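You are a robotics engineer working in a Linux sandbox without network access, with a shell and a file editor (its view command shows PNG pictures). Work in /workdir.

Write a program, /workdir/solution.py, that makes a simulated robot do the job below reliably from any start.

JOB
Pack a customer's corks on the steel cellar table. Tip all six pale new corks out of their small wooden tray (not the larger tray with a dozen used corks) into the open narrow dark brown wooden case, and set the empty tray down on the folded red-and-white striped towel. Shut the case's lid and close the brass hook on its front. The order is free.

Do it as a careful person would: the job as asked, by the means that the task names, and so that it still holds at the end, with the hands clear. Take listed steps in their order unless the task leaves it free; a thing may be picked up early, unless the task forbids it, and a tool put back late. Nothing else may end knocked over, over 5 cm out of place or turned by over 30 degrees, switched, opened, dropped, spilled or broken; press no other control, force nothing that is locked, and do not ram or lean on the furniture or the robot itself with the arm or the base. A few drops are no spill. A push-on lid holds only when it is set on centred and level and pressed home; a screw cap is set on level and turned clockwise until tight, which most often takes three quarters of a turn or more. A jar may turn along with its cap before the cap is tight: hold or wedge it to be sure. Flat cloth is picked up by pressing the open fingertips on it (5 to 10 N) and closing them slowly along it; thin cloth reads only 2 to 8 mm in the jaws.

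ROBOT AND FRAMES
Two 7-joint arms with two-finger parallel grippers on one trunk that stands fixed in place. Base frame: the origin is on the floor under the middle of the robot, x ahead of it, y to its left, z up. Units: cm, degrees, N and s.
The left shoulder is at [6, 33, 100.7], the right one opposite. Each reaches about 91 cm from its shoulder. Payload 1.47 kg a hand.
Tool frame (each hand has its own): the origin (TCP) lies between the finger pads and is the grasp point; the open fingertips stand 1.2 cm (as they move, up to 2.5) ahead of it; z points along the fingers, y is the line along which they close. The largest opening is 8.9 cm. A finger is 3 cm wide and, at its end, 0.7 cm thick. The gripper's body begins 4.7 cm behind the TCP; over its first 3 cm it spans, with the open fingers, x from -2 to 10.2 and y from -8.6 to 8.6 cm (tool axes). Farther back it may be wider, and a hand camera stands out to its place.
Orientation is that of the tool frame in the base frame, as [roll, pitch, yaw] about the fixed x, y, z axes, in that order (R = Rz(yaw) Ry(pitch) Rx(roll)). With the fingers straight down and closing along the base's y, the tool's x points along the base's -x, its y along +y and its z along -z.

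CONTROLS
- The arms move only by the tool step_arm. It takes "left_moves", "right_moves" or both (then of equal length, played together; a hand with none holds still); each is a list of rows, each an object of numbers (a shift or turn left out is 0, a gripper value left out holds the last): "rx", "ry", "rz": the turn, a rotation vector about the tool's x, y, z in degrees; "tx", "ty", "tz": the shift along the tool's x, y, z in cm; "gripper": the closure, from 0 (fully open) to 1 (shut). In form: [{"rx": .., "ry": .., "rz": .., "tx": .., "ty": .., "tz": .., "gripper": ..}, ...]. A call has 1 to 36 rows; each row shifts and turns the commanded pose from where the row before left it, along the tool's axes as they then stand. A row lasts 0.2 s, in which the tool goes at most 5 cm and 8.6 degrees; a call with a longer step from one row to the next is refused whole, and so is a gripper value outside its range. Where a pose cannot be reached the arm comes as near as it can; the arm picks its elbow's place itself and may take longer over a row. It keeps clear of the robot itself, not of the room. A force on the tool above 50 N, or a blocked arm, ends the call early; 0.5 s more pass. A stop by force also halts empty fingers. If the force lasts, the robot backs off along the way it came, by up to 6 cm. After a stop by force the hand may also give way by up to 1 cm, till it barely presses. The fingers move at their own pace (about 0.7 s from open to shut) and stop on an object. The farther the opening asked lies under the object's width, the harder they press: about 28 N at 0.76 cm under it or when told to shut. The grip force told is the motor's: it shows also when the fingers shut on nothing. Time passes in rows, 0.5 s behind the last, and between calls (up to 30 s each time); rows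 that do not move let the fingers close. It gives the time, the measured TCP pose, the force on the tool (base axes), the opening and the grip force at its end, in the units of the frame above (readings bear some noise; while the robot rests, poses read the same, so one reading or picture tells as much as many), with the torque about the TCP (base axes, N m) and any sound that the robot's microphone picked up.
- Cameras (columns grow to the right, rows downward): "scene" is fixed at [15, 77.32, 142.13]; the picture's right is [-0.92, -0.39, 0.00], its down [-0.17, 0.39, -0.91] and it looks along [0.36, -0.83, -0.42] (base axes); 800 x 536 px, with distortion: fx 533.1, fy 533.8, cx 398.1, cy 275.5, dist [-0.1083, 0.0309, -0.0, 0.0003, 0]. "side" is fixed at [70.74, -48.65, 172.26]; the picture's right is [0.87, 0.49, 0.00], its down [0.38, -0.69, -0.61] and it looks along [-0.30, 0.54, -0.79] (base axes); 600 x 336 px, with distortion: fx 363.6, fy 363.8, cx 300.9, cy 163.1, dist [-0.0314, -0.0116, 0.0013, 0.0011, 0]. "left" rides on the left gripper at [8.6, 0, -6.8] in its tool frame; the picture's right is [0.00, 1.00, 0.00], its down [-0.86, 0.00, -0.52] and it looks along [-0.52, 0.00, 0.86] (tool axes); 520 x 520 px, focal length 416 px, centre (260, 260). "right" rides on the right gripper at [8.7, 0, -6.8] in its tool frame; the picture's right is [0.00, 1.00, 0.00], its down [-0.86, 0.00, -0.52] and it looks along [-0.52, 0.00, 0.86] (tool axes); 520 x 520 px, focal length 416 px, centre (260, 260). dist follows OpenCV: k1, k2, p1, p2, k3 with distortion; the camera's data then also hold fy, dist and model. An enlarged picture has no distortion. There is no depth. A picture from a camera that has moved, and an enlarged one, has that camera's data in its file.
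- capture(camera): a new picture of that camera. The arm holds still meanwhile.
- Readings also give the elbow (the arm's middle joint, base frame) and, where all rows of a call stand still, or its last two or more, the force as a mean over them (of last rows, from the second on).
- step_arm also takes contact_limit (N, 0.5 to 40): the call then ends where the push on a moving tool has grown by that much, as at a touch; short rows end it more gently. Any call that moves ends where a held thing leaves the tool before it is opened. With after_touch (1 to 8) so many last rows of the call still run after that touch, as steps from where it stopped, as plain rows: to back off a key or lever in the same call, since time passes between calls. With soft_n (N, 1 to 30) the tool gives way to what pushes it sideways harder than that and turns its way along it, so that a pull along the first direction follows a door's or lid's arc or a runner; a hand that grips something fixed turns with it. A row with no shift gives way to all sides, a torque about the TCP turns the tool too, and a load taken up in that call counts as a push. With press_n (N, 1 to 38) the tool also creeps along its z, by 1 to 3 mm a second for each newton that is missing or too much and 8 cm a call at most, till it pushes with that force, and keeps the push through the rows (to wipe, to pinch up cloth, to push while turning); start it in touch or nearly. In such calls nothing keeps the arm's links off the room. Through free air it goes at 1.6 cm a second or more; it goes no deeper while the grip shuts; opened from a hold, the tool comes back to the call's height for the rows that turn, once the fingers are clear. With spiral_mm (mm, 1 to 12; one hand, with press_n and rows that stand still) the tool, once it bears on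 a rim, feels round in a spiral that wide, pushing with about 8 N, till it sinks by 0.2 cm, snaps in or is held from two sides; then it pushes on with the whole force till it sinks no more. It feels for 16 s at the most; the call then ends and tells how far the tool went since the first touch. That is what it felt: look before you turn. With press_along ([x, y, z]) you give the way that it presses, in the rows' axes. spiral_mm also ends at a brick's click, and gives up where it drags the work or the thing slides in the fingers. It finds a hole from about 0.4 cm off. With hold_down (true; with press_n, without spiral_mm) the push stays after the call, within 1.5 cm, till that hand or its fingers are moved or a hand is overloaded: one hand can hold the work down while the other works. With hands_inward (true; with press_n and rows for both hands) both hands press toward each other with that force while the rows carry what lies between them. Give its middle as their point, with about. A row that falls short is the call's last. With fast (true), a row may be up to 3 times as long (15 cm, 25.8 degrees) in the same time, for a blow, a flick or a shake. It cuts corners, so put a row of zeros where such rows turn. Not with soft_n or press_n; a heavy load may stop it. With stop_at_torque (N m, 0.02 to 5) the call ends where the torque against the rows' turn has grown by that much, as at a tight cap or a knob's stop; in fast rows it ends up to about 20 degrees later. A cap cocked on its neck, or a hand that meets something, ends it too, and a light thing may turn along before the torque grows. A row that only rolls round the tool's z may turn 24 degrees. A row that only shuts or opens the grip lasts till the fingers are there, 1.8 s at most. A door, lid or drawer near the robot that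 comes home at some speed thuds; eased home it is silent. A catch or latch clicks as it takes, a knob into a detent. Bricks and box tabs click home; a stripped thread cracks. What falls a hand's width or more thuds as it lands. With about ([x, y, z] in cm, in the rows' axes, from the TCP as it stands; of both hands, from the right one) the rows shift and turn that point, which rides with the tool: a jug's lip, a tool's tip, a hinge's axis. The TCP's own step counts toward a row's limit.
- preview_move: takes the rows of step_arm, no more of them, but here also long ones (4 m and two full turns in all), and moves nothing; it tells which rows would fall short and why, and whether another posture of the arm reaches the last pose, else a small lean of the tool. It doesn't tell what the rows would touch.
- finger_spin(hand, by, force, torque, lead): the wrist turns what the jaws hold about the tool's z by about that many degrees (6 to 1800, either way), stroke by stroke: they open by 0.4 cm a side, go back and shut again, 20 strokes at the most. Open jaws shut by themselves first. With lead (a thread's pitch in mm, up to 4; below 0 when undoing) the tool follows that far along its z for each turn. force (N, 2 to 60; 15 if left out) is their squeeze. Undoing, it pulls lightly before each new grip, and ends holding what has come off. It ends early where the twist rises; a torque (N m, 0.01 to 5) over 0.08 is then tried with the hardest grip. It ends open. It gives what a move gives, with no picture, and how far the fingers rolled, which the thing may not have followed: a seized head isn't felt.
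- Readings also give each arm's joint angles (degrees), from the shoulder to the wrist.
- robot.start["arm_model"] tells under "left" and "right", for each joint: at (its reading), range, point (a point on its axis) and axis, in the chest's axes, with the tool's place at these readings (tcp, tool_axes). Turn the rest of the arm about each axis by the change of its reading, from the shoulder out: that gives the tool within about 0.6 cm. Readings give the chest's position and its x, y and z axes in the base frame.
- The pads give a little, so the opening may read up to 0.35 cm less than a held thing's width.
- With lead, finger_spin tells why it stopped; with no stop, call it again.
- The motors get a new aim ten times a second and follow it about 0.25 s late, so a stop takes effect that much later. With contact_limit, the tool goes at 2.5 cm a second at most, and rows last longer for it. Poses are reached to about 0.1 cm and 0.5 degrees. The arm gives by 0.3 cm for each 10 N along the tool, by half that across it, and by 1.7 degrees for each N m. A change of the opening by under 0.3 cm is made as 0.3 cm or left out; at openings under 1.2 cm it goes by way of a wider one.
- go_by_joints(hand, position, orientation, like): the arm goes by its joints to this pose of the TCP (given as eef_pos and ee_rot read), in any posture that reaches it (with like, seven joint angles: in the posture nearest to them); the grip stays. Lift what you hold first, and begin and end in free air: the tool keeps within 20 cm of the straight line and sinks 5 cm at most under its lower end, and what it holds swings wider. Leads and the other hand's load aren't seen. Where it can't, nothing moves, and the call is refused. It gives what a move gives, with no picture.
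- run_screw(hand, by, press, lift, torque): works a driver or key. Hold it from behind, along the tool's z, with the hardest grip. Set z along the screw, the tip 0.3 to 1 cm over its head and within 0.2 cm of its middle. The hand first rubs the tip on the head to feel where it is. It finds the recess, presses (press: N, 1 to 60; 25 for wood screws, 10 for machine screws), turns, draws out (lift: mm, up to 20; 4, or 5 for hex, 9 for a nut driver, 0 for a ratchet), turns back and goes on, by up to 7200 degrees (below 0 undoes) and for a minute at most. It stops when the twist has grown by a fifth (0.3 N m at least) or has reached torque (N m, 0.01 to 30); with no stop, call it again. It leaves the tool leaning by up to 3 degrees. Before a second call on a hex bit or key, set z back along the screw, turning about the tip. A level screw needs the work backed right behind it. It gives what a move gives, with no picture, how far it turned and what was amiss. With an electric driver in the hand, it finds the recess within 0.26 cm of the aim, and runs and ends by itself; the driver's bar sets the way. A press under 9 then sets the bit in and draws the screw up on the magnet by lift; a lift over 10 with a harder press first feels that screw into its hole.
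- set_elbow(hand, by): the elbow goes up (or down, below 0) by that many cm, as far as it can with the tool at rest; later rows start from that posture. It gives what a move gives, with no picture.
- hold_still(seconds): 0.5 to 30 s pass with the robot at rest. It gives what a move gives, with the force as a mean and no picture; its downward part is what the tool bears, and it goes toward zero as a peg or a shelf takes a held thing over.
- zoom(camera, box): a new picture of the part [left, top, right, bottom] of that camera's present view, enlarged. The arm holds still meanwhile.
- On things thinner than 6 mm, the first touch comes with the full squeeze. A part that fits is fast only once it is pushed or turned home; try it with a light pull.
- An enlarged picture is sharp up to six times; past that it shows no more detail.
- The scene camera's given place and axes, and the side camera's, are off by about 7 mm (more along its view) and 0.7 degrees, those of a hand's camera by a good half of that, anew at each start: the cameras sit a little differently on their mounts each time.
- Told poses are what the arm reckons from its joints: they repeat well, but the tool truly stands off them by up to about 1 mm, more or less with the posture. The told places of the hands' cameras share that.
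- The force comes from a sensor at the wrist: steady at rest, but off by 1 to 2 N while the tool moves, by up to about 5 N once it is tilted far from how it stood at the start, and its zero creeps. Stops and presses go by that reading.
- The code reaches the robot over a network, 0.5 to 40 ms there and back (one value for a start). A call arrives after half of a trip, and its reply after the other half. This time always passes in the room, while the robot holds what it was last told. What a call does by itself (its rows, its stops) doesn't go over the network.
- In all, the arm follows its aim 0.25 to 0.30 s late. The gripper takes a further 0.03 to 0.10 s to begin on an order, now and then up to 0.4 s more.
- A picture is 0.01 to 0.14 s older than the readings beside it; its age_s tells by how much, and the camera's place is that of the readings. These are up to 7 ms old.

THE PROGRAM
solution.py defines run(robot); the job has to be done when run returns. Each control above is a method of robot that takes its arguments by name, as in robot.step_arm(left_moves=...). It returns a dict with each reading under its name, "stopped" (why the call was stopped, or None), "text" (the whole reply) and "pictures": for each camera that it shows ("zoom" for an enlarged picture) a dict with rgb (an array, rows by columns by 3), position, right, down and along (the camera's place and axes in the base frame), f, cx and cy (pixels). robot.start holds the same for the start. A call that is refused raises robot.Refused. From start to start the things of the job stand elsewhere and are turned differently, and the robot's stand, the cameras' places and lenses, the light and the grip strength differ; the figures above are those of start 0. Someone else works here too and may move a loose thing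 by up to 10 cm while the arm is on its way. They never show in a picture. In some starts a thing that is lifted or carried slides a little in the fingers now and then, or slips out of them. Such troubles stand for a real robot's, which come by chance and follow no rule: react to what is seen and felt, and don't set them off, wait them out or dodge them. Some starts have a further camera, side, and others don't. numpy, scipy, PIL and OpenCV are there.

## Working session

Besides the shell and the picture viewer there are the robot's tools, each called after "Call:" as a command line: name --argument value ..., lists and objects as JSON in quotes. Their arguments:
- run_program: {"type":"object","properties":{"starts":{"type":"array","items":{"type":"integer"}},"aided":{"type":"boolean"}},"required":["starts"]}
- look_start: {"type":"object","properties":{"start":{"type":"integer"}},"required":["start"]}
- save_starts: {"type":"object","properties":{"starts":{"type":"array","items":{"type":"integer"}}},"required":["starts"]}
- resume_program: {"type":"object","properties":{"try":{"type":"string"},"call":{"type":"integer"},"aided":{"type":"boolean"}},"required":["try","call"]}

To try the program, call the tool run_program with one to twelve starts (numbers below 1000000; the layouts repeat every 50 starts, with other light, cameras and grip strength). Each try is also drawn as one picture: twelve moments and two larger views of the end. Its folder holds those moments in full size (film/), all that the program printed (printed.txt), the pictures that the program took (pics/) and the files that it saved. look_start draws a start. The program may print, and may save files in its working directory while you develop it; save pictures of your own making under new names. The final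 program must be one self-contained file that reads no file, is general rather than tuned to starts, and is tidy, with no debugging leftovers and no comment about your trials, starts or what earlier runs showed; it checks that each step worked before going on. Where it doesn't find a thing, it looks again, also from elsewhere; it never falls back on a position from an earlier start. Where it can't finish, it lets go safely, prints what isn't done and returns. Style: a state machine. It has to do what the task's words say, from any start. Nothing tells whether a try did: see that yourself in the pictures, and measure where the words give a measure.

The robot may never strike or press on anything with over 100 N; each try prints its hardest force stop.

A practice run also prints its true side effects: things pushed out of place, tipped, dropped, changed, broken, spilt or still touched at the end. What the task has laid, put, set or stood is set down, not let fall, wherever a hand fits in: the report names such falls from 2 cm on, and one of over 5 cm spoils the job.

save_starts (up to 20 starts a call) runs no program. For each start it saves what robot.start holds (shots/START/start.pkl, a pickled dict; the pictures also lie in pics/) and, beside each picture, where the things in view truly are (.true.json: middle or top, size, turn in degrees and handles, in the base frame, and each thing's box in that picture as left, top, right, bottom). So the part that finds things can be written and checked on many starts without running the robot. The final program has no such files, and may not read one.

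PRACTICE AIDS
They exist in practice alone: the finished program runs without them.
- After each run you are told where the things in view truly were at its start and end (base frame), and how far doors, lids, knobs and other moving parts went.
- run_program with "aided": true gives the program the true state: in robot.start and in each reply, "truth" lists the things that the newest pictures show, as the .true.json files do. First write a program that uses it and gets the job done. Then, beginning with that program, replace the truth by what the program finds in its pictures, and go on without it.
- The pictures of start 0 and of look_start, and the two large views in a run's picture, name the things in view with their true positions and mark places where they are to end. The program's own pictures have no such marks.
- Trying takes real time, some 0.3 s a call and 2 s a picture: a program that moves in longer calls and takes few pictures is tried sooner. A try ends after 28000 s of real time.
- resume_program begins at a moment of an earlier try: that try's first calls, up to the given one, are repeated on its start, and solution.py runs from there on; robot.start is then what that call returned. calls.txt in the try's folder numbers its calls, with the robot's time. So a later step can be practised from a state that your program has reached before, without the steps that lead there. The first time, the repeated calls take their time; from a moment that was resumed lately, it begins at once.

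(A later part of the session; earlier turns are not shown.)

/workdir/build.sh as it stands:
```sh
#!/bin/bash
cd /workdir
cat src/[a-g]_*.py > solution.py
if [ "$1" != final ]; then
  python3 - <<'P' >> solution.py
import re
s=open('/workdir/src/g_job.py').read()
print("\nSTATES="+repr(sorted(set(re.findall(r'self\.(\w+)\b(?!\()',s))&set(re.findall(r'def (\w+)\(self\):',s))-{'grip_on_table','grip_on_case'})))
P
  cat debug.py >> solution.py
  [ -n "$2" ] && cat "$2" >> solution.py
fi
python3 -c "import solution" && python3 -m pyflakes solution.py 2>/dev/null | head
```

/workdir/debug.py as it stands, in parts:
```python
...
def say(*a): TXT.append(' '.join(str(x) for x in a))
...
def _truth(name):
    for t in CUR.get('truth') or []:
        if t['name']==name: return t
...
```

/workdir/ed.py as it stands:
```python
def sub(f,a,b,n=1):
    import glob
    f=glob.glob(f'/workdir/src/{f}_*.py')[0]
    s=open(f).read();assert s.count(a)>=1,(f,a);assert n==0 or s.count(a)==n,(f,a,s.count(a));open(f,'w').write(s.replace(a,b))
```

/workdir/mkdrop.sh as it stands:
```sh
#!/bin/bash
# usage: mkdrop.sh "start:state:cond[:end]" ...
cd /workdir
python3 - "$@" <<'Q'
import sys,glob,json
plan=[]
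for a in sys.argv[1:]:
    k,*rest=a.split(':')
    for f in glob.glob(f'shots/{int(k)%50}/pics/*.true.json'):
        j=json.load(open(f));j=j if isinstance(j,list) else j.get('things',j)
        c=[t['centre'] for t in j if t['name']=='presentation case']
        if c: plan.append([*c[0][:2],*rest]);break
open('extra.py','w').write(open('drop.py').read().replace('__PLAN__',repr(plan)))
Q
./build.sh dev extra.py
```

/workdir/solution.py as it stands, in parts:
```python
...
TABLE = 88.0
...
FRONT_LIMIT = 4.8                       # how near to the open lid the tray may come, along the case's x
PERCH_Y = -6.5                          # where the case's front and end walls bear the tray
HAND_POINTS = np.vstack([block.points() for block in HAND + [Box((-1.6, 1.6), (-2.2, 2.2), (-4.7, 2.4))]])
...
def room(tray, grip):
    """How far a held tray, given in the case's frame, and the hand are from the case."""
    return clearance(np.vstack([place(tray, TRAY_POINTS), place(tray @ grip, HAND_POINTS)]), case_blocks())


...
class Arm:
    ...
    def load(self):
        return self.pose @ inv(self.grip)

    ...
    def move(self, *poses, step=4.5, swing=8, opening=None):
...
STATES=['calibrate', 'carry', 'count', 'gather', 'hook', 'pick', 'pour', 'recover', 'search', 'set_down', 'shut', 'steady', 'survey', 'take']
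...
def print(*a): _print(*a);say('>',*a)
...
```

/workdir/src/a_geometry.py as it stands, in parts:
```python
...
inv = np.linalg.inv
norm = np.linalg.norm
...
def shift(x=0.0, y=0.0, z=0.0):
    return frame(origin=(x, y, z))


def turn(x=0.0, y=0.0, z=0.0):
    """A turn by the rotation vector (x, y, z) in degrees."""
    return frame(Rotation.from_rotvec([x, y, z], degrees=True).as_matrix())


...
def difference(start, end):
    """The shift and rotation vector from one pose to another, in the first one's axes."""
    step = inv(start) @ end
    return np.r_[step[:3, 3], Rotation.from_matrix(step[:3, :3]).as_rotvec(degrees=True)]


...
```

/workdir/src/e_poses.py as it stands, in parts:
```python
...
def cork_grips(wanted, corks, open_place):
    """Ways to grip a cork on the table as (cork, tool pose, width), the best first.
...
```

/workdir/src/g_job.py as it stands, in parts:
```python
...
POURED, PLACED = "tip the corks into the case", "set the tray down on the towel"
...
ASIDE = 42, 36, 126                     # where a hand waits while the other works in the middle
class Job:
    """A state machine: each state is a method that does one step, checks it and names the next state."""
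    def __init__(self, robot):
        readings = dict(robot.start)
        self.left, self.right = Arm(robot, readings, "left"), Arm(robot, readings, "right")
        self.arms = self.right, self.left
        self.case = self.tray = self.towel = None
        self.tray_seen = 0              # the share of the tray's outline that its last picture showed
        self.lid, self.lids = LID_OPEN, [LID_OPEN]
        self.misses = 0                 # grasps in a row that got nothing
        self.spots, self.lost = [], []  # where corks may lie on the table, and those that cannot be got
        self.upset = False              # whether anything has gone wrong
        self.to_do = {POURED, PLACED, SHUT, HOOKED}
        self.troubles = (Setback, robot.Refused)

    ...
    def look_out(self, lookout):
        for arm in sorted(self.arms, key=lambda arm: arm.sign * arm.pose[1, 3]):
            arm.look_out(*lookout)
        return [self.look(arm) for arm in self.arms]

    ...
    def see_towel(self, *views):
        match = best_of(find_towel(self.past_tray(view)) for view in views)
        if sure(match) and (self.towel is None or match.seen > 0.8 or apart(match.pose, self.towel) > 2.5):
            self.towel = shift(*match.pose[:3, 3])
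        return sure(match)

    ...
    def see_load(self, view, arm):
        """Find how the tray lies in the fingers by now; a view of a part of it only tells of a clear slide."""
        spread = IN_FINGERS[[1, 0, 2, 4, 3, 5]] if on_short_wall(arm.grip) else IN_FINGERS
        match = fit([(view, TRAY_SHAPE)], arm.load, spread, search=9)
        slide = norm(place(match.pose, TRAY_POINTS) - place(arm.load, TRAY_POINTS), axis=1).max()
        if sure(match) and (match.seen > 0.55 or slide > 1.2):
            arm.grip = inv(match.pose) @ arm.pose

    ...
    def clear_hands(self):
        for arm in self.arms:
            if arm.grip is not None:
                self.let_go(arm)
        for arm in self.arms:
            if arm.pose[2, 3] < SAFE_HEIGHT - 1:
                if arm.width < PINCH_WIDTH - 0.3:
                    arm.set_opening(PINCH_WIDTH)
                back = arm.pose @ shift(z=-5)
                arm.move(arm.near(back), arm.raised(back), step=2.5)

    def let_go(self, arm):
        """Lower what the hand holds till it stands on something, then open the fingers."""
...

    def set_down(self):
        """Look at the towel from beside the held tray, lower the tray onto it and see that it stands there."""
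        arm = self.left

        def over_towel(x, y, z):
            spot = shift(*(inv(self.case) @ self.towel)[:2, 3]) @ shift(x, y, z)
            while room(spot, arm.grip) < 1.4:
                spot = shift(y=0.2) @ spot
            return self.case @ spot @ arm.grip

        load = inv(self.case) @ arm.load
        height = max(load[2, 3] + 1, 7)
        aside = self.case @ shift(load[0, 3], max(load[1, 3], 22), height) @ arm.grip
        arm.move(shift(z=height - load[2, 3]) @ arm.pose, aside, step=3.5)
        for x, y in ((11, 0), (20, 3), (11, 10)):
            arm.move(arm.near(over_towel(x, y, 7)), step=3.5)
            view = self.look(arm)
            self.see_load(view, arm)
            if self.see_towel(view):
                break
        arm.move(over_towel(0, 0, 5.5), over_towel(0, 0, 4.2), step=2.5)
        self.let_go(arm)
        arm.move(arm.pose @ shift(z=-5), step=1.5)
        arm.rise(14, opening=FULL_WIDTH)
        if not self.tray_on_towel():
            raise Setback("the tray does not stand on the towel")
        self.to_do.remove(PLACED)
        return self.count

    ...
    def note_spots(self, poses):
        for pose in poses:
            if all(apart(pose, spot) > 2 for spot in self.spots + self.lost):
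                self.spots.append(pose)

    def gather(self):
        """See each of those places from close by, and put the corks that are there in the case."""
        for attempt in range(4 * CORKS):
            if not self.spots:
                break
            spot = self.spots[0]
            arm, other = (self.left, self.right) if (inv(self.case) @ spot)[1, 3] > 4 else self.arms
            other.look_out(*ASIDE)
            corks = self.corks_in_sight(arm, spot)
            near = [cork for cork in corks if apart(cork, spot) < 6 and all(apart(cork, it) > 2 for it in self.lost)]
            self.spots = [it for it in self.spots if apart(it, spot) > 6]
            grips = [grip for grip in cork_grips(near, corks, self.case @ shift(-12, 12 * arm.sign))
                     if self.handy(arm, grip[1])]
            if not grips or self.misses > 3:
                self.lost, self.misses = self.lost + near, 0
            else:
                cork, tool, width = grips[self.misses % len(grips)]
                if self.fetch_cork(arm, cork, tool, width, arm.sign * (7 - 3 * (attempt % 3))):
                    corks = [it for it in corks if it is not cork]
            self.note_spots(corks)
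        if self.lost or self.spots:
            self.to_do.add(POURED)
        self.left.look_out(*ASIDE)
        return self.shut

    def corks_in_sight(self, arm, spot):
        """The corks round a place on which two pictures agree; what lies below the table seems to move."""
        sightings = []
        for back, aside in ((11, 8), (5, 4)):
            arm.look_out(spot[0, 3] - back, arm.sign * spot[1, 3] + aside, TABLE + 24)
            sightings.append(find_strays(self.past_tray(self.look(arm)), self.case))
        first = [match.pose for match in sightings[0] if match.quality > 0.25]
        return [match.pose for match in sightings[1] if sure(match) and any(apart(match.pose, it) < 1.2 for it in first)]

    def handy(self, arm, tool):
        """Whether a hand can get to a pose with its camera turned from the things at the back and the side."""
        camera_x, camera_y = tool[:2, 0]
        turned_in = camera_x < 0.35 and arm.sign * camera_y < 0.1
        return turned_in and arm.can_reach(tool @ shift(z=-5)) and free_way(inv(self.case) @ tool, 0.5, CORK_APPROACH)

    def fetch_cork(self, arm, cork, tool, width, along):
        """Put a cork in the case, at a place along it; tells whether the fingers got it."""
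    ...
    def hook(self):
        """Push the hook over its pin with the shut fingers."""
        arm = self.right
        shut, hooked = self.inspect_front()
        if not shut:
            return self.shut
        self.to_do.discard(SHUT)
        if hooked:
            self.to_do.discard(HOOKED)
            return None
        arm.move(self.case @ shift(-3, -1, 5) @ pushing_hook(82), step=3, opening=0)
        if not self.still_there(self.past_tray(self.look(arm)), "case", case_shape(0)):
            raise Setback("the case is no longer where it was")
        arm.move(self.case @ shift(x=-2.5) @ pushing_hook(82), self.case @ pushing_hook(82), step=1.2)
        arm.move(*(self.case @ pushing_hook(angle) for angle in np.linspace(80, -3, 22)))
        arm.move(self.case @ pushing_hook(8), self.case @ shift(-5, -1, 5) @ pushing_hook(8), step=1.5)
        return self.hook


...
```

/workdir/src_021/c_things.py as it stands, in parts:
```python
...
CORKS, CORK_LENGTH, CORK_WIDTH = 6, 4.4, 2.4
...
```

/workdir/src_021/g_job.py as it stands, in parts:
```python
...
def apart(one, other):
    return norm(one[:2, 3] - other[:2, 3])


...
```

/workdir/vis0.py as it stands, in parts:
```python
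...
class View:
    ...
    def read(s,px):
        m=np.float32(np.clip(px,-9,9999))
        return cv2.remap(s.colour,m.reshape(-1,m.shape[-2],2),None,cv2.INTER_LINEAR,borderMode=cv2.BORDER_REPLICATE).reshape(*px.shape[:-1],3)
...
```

View /workdir/v/a.png

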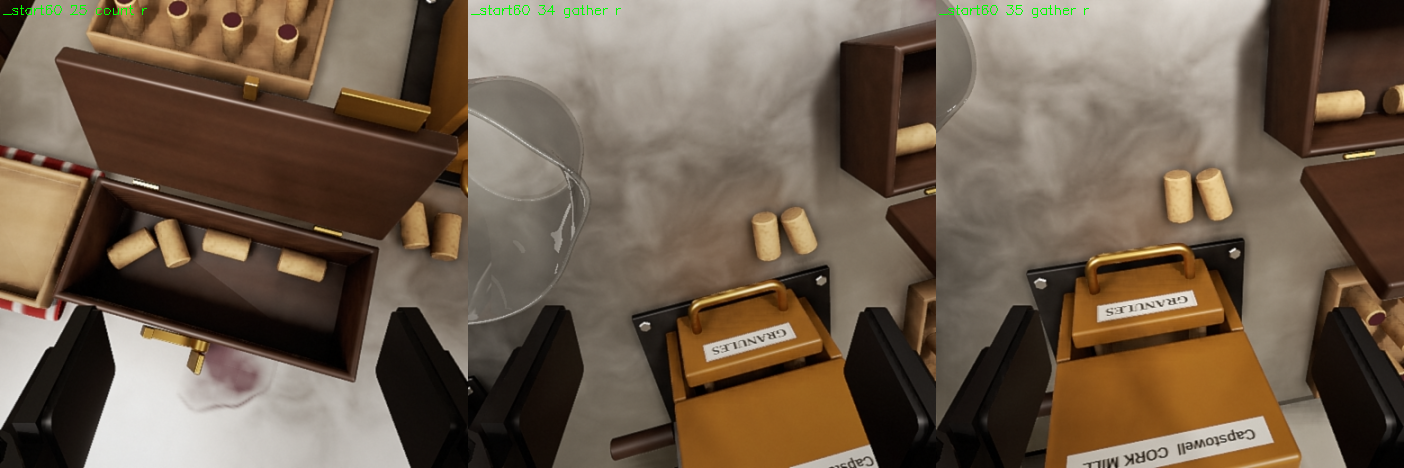

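```bash
cd /workdir && python3 - <<'E'
from ed import sub
s=open('src/g_job.py').read()
a=s.index('    def gather(self):');b=s.index('    def corks_in_sight')
new='''    def gather(self):
        """See each of those places from close by, and put the corks that are there in the case."""
        failed = []
        for attempt in range(5 * CORKS):
            if not self.spots:
                break
            spot = self.spots[0]
            arm, other = (self.left, self.right) if (inv(self.case) @ spot)[1, 3] > 4 else self.arms
            other.look_out(*ASIDE)
            corks = self.corks_in_sight(arm, spot)
            near = [cork for cork in corks if apart(cork, spot) < 6 and all(apart(cork, it) > 2 for it in self.lost)]
            self.spots = [it for it in self.spots if apart(it, spot) > 6]
            for cork, tool, width in cork_grips(near, corks, self.case @ shift(-12, 12 * arm.sign)):
                tried = [difference(tool, it) for it in failed if apart(it, tool) < 2]
                if len(tried) < 4 and all(norm(step[3:]) > 25 for step in tried) and self.handy(arm, tool):
                    if self.fetch_cork(arm, cork, tool, width, arm.sign * (7 - 3 * (attempt % 3))):
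                        corks = [it for it in corks if it is not cork]
                    else:
                        failed.append(tool)
                    break
            else:
                self.lost += near
            self.note_spots(corks)
        if self.lost or self.spots:
            self.to_do.add(POURED)
        self.left.look_out(*ASIDE)
        return self.shut

'''
open('src/g_job.py','w').write(s[:a]+new+s[b:])
E
cat > move.py <<'E'

# dev only: spoil the belief about a thing, as if somebody had moved it
PLAN=__PLAN__
_l2=Job.look
def look(self,arm):
    if 'key' not in CUR and _truth('presentation case'):
        c=_truth('presentation case')['centre'];CUR['key']=min(PLAN,key=lambda p:abs(p[0]-c[0])+abs(p[1]-c[1]));CUR['todo']=[x.split('/') for x in CUR['key'][2:]];CUR['n']=Counter()
    if 'n' in CUR: CUR['n'][CUR['state']]+=1
    return _l2(self,arm)
Job.look=look
def _spoil(j):
    for it in list(CUR.get('todo',[])):
        st,n,thing,d=it
        if CUR['state']==st and CUR['n'][st]>=int(n):
            dx,dy,a=map(float,d.split(','));P=getattr(j,thing);setattr(j,thing,shift(dx,dy)@P@turn(z=a));CUR['todo'].remove(it);say('  !! FAKE MOVE',it)
def _after(name):
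    f=getattr(Job,name)
    def g(self,*a,**k):
        r=f(self,*a,**k);_spoil(self);return r
    setattr(Job,name,g)
for n in('see_case','see_tray','see_towel','still_there'): _after(n)
def _before(name):
    f=getattr(Job,name)
    def g(self):
        CUR['state']=name;_spoil(self);return f(self)
    g.__name__=name;setattr(Job,name,g)
for n in STATES: _before(n)
E
sed 's/drop.py/move.py/' mkdrop.sh > mkmove.sh; chmod +x mkmove.sh
./mkmove.sh "51:pick/0/tray/7,-6,20:set_down/0/towel/-6,7,0:shut/0/case/-6,-6,10" "52:carry/0/case/-5,-7,0:hook/0/case/-5,6,-10" "55:pick/0/case/6,7,15:pour/0/case/5,-8,10:count/0/case/-7,7,0" "61:pick/1/tray/-7,-5,0:set_down/0/towel/8,-5,0:hook/1/case/-4,5,0" ; grep PLAN= extra.py | cut -c1-600
```

```text
PLAN=[[52.9, -2.0, 'pick/0/tray/7,-6,20', 'set_down/0/towel/-6,7,0', 'shut/0/case/-6,-6,10'], [53.4, -2.0, 'carry/0/case/-5,-7,0', 'hook/0/case/-5,6,-10'], [58.8, -2.0, 'pick/0/case/6,7,15', 'pour/0/case/5,-8,10', 'count/0/case/-7,7,0'], [50.8, -2.0, 'pick/1/tray/-7,-5,0', 'set_down/0/towel/8,-5,0', 'hook/1/case/-4,5,0']]
```

Call:
run_program --starts '[51,52,55,61]' --aided true

```text
start 51: the program ran to its end; ended at 262 s after 137 calls; force stops 0; side effects: none; picture: runs/023_start51/film.png
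truly, at the start (base frame, cm): cork tray middle [65.3, -29.3, 89.1], turned -6.0 degrees; presentation case middle [52.9, -2.0, 91.7], turned -90.0 degrees; new cork middle [60.5, -31.6, 90.8], turned -56.0 degrees; new cork middle [65.0, -32.1, 90.8], turned -3.0 degrees; new cork middle [69.5, -32.5, 90.8], turned 50.0 degrees; new cork middle [61.1, -26.0, 90.8], turned -21.0 degrees; new cork middle [65.6, -26.5, 90.8], turned 75.0 degrees; new cork middle [70.1, -27.0, 90.8], turned -152.0 degrees; folded tea towel middle [52.9, 20.0, 88.8], turned 90.0 degrees; sommelier case lid middle [60.9, -2.0, 100.9], turned to 105.0 degrees (shut 0.0, open 105.0); sommelier case hook middle [46.4, -0.4, 92.6], turned to 70.0 degrees (shut 0.0, open 70.0); measuring jug middle [49.4, -42.9, 95.2], turned -90.0 degrees
truly, at the end (base frame, cm): cork tray middle [51.8, 20.3, 90.8], turned 90.0 degrees; presentation case middle [53.0, -2.0, 91.7], turned -90.0 degrees; new cork middle [52.0, -4.2, 89.8], turned -138.0 degrees; new cork middle [55.1, -1.1, 89.8], turned 50.0 degrees; new cork middle [51.9, 1.1, 89.9], turned 167.0 degrees; new cork middle [49.4, 0.6, 90.9], turned -1.0 degrees; new cork middle [55.7, 1.4, 90.7], turned 42.0 degrees; new cork middle [56.6, 4.4, 90.9], turned -162.0 degrees; folded tea towel middle [52.9, 20.0, 88.8], turned 90.0 degrees; sommelier case lid middle [52.9, -2.1, 96.3], turned to -0.0 degrees (shut 0.0, open 105.0); sommelier case hook middle [46.4, -1.6, 94.1], turned to 0.0 degrees (shut 0.0, open 70.0)
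truly, parts that move: sommelier case lid turns from 0 (shut) to 105 (open) degrees: 105 at the start, -0 to 105 on the way, -0 at the end; sommelier case hook turns from 0 (shut) to 70 (open) degrees: 70 at the start, -0 to 70 on the way, 0 at the end; cork mill front roller turns from 0 (shut) to 360 (open) degrees: 0 at the start, 0 to 0 on the way, 0 at the end; cork mill drawer slides from 0 (shut) to 120 (open) mm: 0 at the start, 0 to 0 on the way, 0 at the end; cork mill crank turns from 0 (shut) to 360 (open) degrees: 0 at the start, 0 to 0 on the way, 0 at the end; cork mill rear roller turns from 0 (shut) to 360 (open) degrees: 0 at the start, 0 to 0 on the way, 0 at the end
shut: the case is no longer where it was
Done: tip the corks into the case
Done: set the tray down on the towel
Done: shut the lid
Done: close the hook

start 52: the program ran to its end; ended at 188 s after 90 calls; force stops 0; side effects: none; picture: runs/023_start52/film.png
truly, at the start (base frame, cm): cork tray middle [65.3, -27.1, 89.1], turned 102.0 degrees; presentation case middle [53.4, -2.0, 91.7], turned -90.0 degrees; new cork middle [69.0, -30.9, 90.8], turned 52.0 degrees; new cork middle [68.0, -26.5, 90.8], turned 105.0 degrees; new cork middle [67.1, -22.1, 90.8], turned 158.0 degrees; new cork middle [63.5, -32.1, 90.8], turned 87.0 degrees; new cork middle [62.6, -27.7, 90.8], turned -176.0 degrees; new cork middle [61.6, -23.3, 90.8], turned -43.0 degrees; folded tea towel middle [53.4, 20.0, 88.8], turned 90.0 degrees; sommelier case lid middle [61.4, -2.1, 100.9], turned to 105.0 degrees (shut 0.0, open 105.0); sommelier case hook middle [46.9, -0.4, 92.6], turned to 70.0 degrees (shut 0.0, open 70.0)
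truly, at the end (base frame, cm): cork tray middle [52.8, 19.9, 90.8], turned 90.0 degrees; presentation case middle [53.4, -2.1, 91.7], turned -90.0 degrees; new cork middle [56.0, -6.1, 91.1], turned 89.0 degrees; new cork middle [54.0, -2.5, 89.8], turned -130.0 degrees; new cork middle [50.3, 6.4, 90.9], turned 74.0 degrees; new cork middle [54.8, 0.9, 89.8], turned 39.0 degrees; new cork middle [55.6, 1.9, 91.7], turned -167.0 degrees; new cork middle [54.9, 4.7, 89.8], turned 39.0 degrees; folded tea towel middle [53.4, 20.0, 88.8], turned 90.0 degrees; sommelier case lid middle [53.3, -2.2, 96.3], turned to -0.0 degrees (shut 0.0, open 105.0); sommelier case hook middle [46.9, -1.7, 94.1], turned to 0.0 degrees (shut 0.0, open 70.0)
truly, parts that move: sommelier case lid turns from 0 (shut) to 105 (open) degrees: 105 at the start, -0 to 105 on the way, -0 at the end; sommelier case hook turns from 0 (shut) to 70 (open) degrees: 70 at the start, -0 to 70 on the way, 0 at the end; cork mill drawer slides from 0 (shut) to 120 (open) mm: 0 at the start, 0 to 0 on the way, 0 at the end; cork mill crank turns from 0 (shut) to 360 (open) degrees: 0 at the start, 0 to 0 on the way, 0 at the end; cork mill rear roller turns from 0 (shut) to 360 (open) degrees: 0 at the start, 0 to 0 on the way, 0 at the end
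hook: the case is no longer where it was
Done: tip the corks into the case
Done: set the tray down on the towel
Done: shut the lid
Done: close the hook

start 55: the program ran to its end; ended at 150 s after 74 calls; force stops 0; side effects: none; picture: runs/023_start55/film.png
truly, at the start (base frame, cm): cork tray middle [56.0, -24.2, 89.1], turned 169.0 degrees; presentation case middle [58.8, -2.0, 91.7], turned -90.0 degrees; new cork middle [61.0, -22.3, 90.8], turned 119.0 degrees; new cork middle [56.5, -21.4, 90.8], turned 172.0 degrees; new cork middle [52.1, -20.6, 90.8], turned -135.0 degrees; new cork middle [59.9, -27.8, 90.8], turned 154.0 degrees; new cork middle [55.5, -26.9, 90.8], turned -110.0 degrees; new cork middle [51.1, -26.1, 90.8], turned 24.0 degrees; folded tea towel middle [64.0, 22.2, 88.8], turned -178.0 degrees; sommelier case lid middle [66.8, -2.0, 100.9], turned to 105.0 degrees (shut 0.0, open 105.0); sommelier case hook middle [52.3, -0.4, 92.6], turned to 70.0 degrees (shut 0.0, open 70.0); measuring jug middle [55.3, -42.9, 95.2], turned -90.0 degrees
truly, at the end (base frame, cm): cork tray middle [63.2, 21.7, 90.8], turned -90.0 degrees; presentation case middle [58.8, -2.0, 91.7], turned -90.0 degrees; new cork middle [56.8, 8.6, 90.5], turned -141.0 degrees; new cork middle [61.9, 3.7, 89.9], turned 15.0 degrees; new cork middle [58.9, 2.7, 89.8], turned 2.0 degrees; new cork middle [59.9, 7.1, 89.8], turned -66.0 degrees; new cork middle [60.1, -1.1, 89.8], turned -97.0 degrees; new cork middle [61.0, -4.7, 89.8], turned 86.0 degrees; folded tea towel middle [64.0, 22.2, 88.8], turned -178.0 degrees; sommelier case lid middle [58.8, -2.0, 96.3], turned to -0.0 degrees (shut 0.0, open 105.0); sommelier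 case hook middle [52.3, -1.4, 94.0], turned to 2.2 degrees (shut 0.0, open 70.0); used cork middle [85.3, 16.0, 90.8], turned -22.0 degrees; used cork middle [85.3, 10.0, 90.8], turned -171.0 degrees
truly, parts that move: sommelier case lid turns from 0 (shut) to 105 (open) degrees: 105 at the start, -0 to 105 on the way, -0 at the end; sommelier case hook turns from 0 (shut) to 70 (open) degrees: 70 at the start, 2.2 to 70 on the way, 2.2 at the end; cork mill drawer slides from 0 (shut) to 120 (open) mm: 0 at the start, 0 to 0 on the way, 0 at the end; cork mill front roller turns from 0 (shut) to 360 (open) degrees: 0 at the start, 0 to 0 on the way, 0 at the end
Done: tip the corks into the case
Done: set the tray down on the towel
Done: shut the lid
Done: close the hook

start 61: the program ran to its end; ended at 196 s after 93 calls; force stops 0; side effects: none; picture: runs/023_start61/film.png
truly, at the start (base frame, cm): cork tray middle [50.8, -24.0, 89.1], turned -180.0 degrees; presentation case middle [50.8, -2.0, 91.7], turned -90.0 degrees; new cork middle [55.3, -21.2, 90.8], turned 130.0 degrees; new cork middle [50.8, -21.2, 90.8], turned -177.0 degrees; new cork middle [46.3, -21.2, 90.8], turned -124.0 degrees; new cork middle [55.3, -26.8, 90.8], turned 165.0 degrees; new cork middle [50.8, -26.8, 90.8], turned -99.0 degrees; new cork middle [46.3, -26.8, 90.8], turned 35.0 degrees; folded tea towel middle [50.8, 20.0, 88.8], turned 90.0 degrees; sommelier case lid middle [58.8, -2.0, 100.9], turned to 105.0 degrees (shut 0.0, open 105.0); sommelier case hook middle [44.3, -0.4, 92.6], turned to 70.0 degrees (shut 0.0, open 70.0)
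truly, at the end (base frame, cm): cork tray middle [51.9, 19.6, 90.8], turned -91.0 degrees; presentation case middle [49.7, -3.4, 91.7], turned -87.0 degrees; new cork middle [49.7, 7.0, 91.0], turned 91.0 degrees; new cork middle [52.0, -1.5, 89.8], turned 83.0 degrees; new cork middle [52.3, -7.8, 89.9], turned -55.0 degrees; new cork middle [46.3, 5.2, 90.9], turned -53.0 degrees; new cork middle [51.6, 4.5, 89.8], turned 173.0 degrees; new cork middle [51.8, -3.9, 89.8], turned -97.0 degrees; folded tea towel middle [50.8, 20.0, 88.8], turned 90.0 degrees; sommelier case lid middle [49.6, -3.5, 96.3], turned to -0.0 degrees (shut 0.0, open 105.0); sommelier case hook middle [43.2, -3.3, 94.1], turned to 0.0 degrees (shut 0.0, open 70.0)
truly, parts that move: sommelier case lid turns from 0 (shut) to 105 (open) degrees: 105 at the start, -0 to 105 on the way, -0 at the end; sommelier case hook turns from 0 (shut) to 70 (open) degrees: 70 at the start, 0 to 70 on the way, 0 at the end; cork mill drawer slides from 0 (shut) to 120 (open) mm: 0 at the start, 0 to 0 on the way, 0 at the end; cork mill front roller turns from 0 (shut) to 360 (open) degrees: 0 at the start, 0 to 0 on the way, 0 at the end
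hook: the case is no longer where it was
Done: tip the corks into the case
Done: set the tray down on the towel
Done: shut the lid
Done: close the hook
```

```bash
cd /workdir && python3 rep.py 023 | cut -c1-200; sed -n '/^shut/,$p' runs/023_start61/debug.txt | cut -c1-160;  sed -n '/^shut/,$p' runs/023_start55/debug.txt | cut -c1-160
```

```text
023_start51 calibrate survey pick carry take pour set_down count shut recover survey count search gather shut hook hook end ['corks 6', 'corks 6'] end 261.5 cpu 64
   survey !! FAKE MOVE ['pick', '0', 'tray', '7,-6,20']
   pour !! FAKE MOVE ['set_down', '0', 'towel', '-6,7,0']
   count !! FAKE MOVE ['shut', '0', 'case', '-6,-6,10']
   shut #18 r [0.02 0.42 NO] case FAIL
   shut !! Setback('the case is no longer where it was')
   gather #35 l [0.58 1.00] [0.25 0.39 NO] [0.49 1.00]
023_start52 calibrate survey pick carry steady take pour set_down count shut hook recover survey hook hook end ['corks 6'] end 188.4 cpu 41
   pick !! FAKE MOVE ['carry', '0', 'case', '-5,-7,0']
   set_down #16 l SLID [0.4, -0.2, 0.5] tilt 2 vs 0 [0.91 0.33] [0.56 0.45] towel[-0.6, -0.0, 0.0]
   shut !! FAKE MOVE ['hook', '0', 'case', '-5,6,-10']
   hook !! Setback('the case is no longer where it was')
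023_start55 std ['corks 6'] end 150.2 cpu 30
   survey !! FAKE MOVE ['pick', '0', 'case', '6,7,15']
   carry #9 l SLID [-0.2, 0.0, -0.5] tilt 1 vs 0 [0.70 0.45] case[0.0, -0.2, -0.0] [0.62 0.30]
   take !! FAKE MOVE ['pour', '0', 'case', '5,-8,10']
   set_down !! FAKE MOVE ['count', '0', 'case', '-7,7,0']
023_start61 calibrate survey pick carry take pour set_down count shut hook hook recover survey hook hook end ['corks 6'] end 196.4 cpu 41
   pick !! FAKE MOVE ['pick', '1', 'tray', '-7,-5,0']
   pour !! FAKE MOVE ['set_down', '0', 'towel', '8,-5,0']
   set_down #16 l  case MOVED [0.6, -1.2, 0.0] yaw -4 tilt 0 [0.92 0.34] [0.47 0.22] towel[0.8, -0.4, 0.0]
   set_down #17 l  case MOVED [-1.7, -0.2, 0.0] yaw 7 tilt 0 [0.79 0.81] tray[0.0, 0.1, 0.3]
   hook !! FAKE MOVE ['hook', '1', 'case', '-4,5,0']
   hook !! Setback('the case is no longer where it was')
shut 119.4
  #19 r [0.65 0.44] case[-0.2, 0.2, 0.4]
hook 141.1
  #20 r [0.83 1.00]
  #21 r [0.91 0.20] case[0.0, 0.2, 0.4]
  !! FAKE MOVE ['hook', '1', 'case', '-4,5,0']
hook 156.6
  #22 r [0.17 0.69 NO]
  !! Setback('the case is no longer where it was')
> hook: the case is no longer where it was
recover 157.5
survey 161.0
  #23 r
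  #24 l [0.04 0.54 NO] [0.05 0.61 NO] [0.04 0.57 NO] [0.21 0.52 NO] [0.84 0.70] [0.40 0.52 NO] [0.94 0.61] case[0.0, -0.0, 0.3]
hook 171.0
  #25 r [0.83 1.00]
  #26 r [0.91 0.21] case[0.0, 0.2, 0.3]
hook 193.1
  #27 r [0.81 1.00]
> Done: tip the corks into the case
> Done: set the tray down on the towel
> Done: shut the lid
> Done: close the hook
end 196.4 cpu 41
shut 110.7
  #17 r [0.65 0.41] case[-0.1, 0.3, 0.4]
    r 128.8 [0.2, -0.1, -0.3] 3.17 thud 
hook 130.9
  #18 r [0.75 0.92]
  #19 r [0.96 0.17] case[0.2, 0.3, 0.2]
hook 145.6
  #20 r [0.75 0.90]
> Done: tip the corks into the case
> Done: set the tray down on the towel
> Done: shut the lid
> Done: close the hook
end 150.2 cpu 30
```

```bash
cd /workdir && python3 - <<'E'
from ed import sub
s=open('src/g_job.py').read()
a=s.index('    def set_down(self):');b=s.index('        self.let_go(arm)\n        arm.move(arm.pose @ shift(z=-5), step=1.5)')
new='''    def set_down(self):
        """Look at the towel from beside the held tray, lower the tray onto it and see that it stands there."""
        arm = self.left

        def past_case(pose, x, y, z):
            """The tool with the tray near a pose, but far enough to the left to pass the case."""
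            spot = (inv(self.case) @ pose)[:2, 3] + (x, y)
            return self.case @ shift(spot[0], max(spot[1], PASSING_Y), z) @ arm.grip

        height = max(arm.load[2, 3] - TABLE + 1, 7)
        arm.move(shift(z=TABLE + height - arm.load[2, 3]) @ arm.pose, past_case(arm.load, 0, 0, height), step=3.5)
        for x, y in ((11, 0), (20, 3), (11, 10)):
            arm.move(arm.near(past_case(self.towel, x, y, 7)), step=3.5)
            view = self.look(arm)
            self.see_load(view, arm)
            if self.see_towel(view):
                break
        spot = shift(*(inv(self.case) @ self.towel)[:2, 3], 4.2)
        while room(spot, arm.grip) < 1.4:
            spot = shift(y=0.2) @ spot
        arm.move(past_case(self.towel, 0, 0, 5.5), self.case @ spot @ arm.grip, step=2.5)
'''
open('src/g_job.py','w').write(s[:a]+new+s[b:])
sub('e','''PERCH_Y = -6.5 ''','''PASSING_Y = 22                          # where a carried tray clears the case's left end
PERCH_Y = -6.5 ''')
sub('g','np.linspace(80, -3, 22)','np.linspace(80, -7, 23)')
sub('g','self.troubles = (Setback, robot.Refused)','self.troubles = Setback, robot.Refused, np.linalg.LinAlgError')
E
./build.sh; awk 'length>120 {print FILENAME": "FNR": "length}' src/*.py; python3 - <<'E'
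import re
s=open('/workdir/solution.py').read().split('\nSTATES=')[0]
names=set(re.findall(r'^\s*def (\w+)',s,re.M))|set(n for l in re.findall(r'^([A-Z_, ]+) =',s,re.M) for n in l.replace(' ','').split(','))
print([n for n in names if len(re.findall(r'\b'+n+r'\b',s))<2])
E
```

```text
src/d_finding.py: 182: 121
src/e_poses.py: 105: 121
src/g_job.py: 243: 122
src/g_job.py: 427: 121
['run']
```

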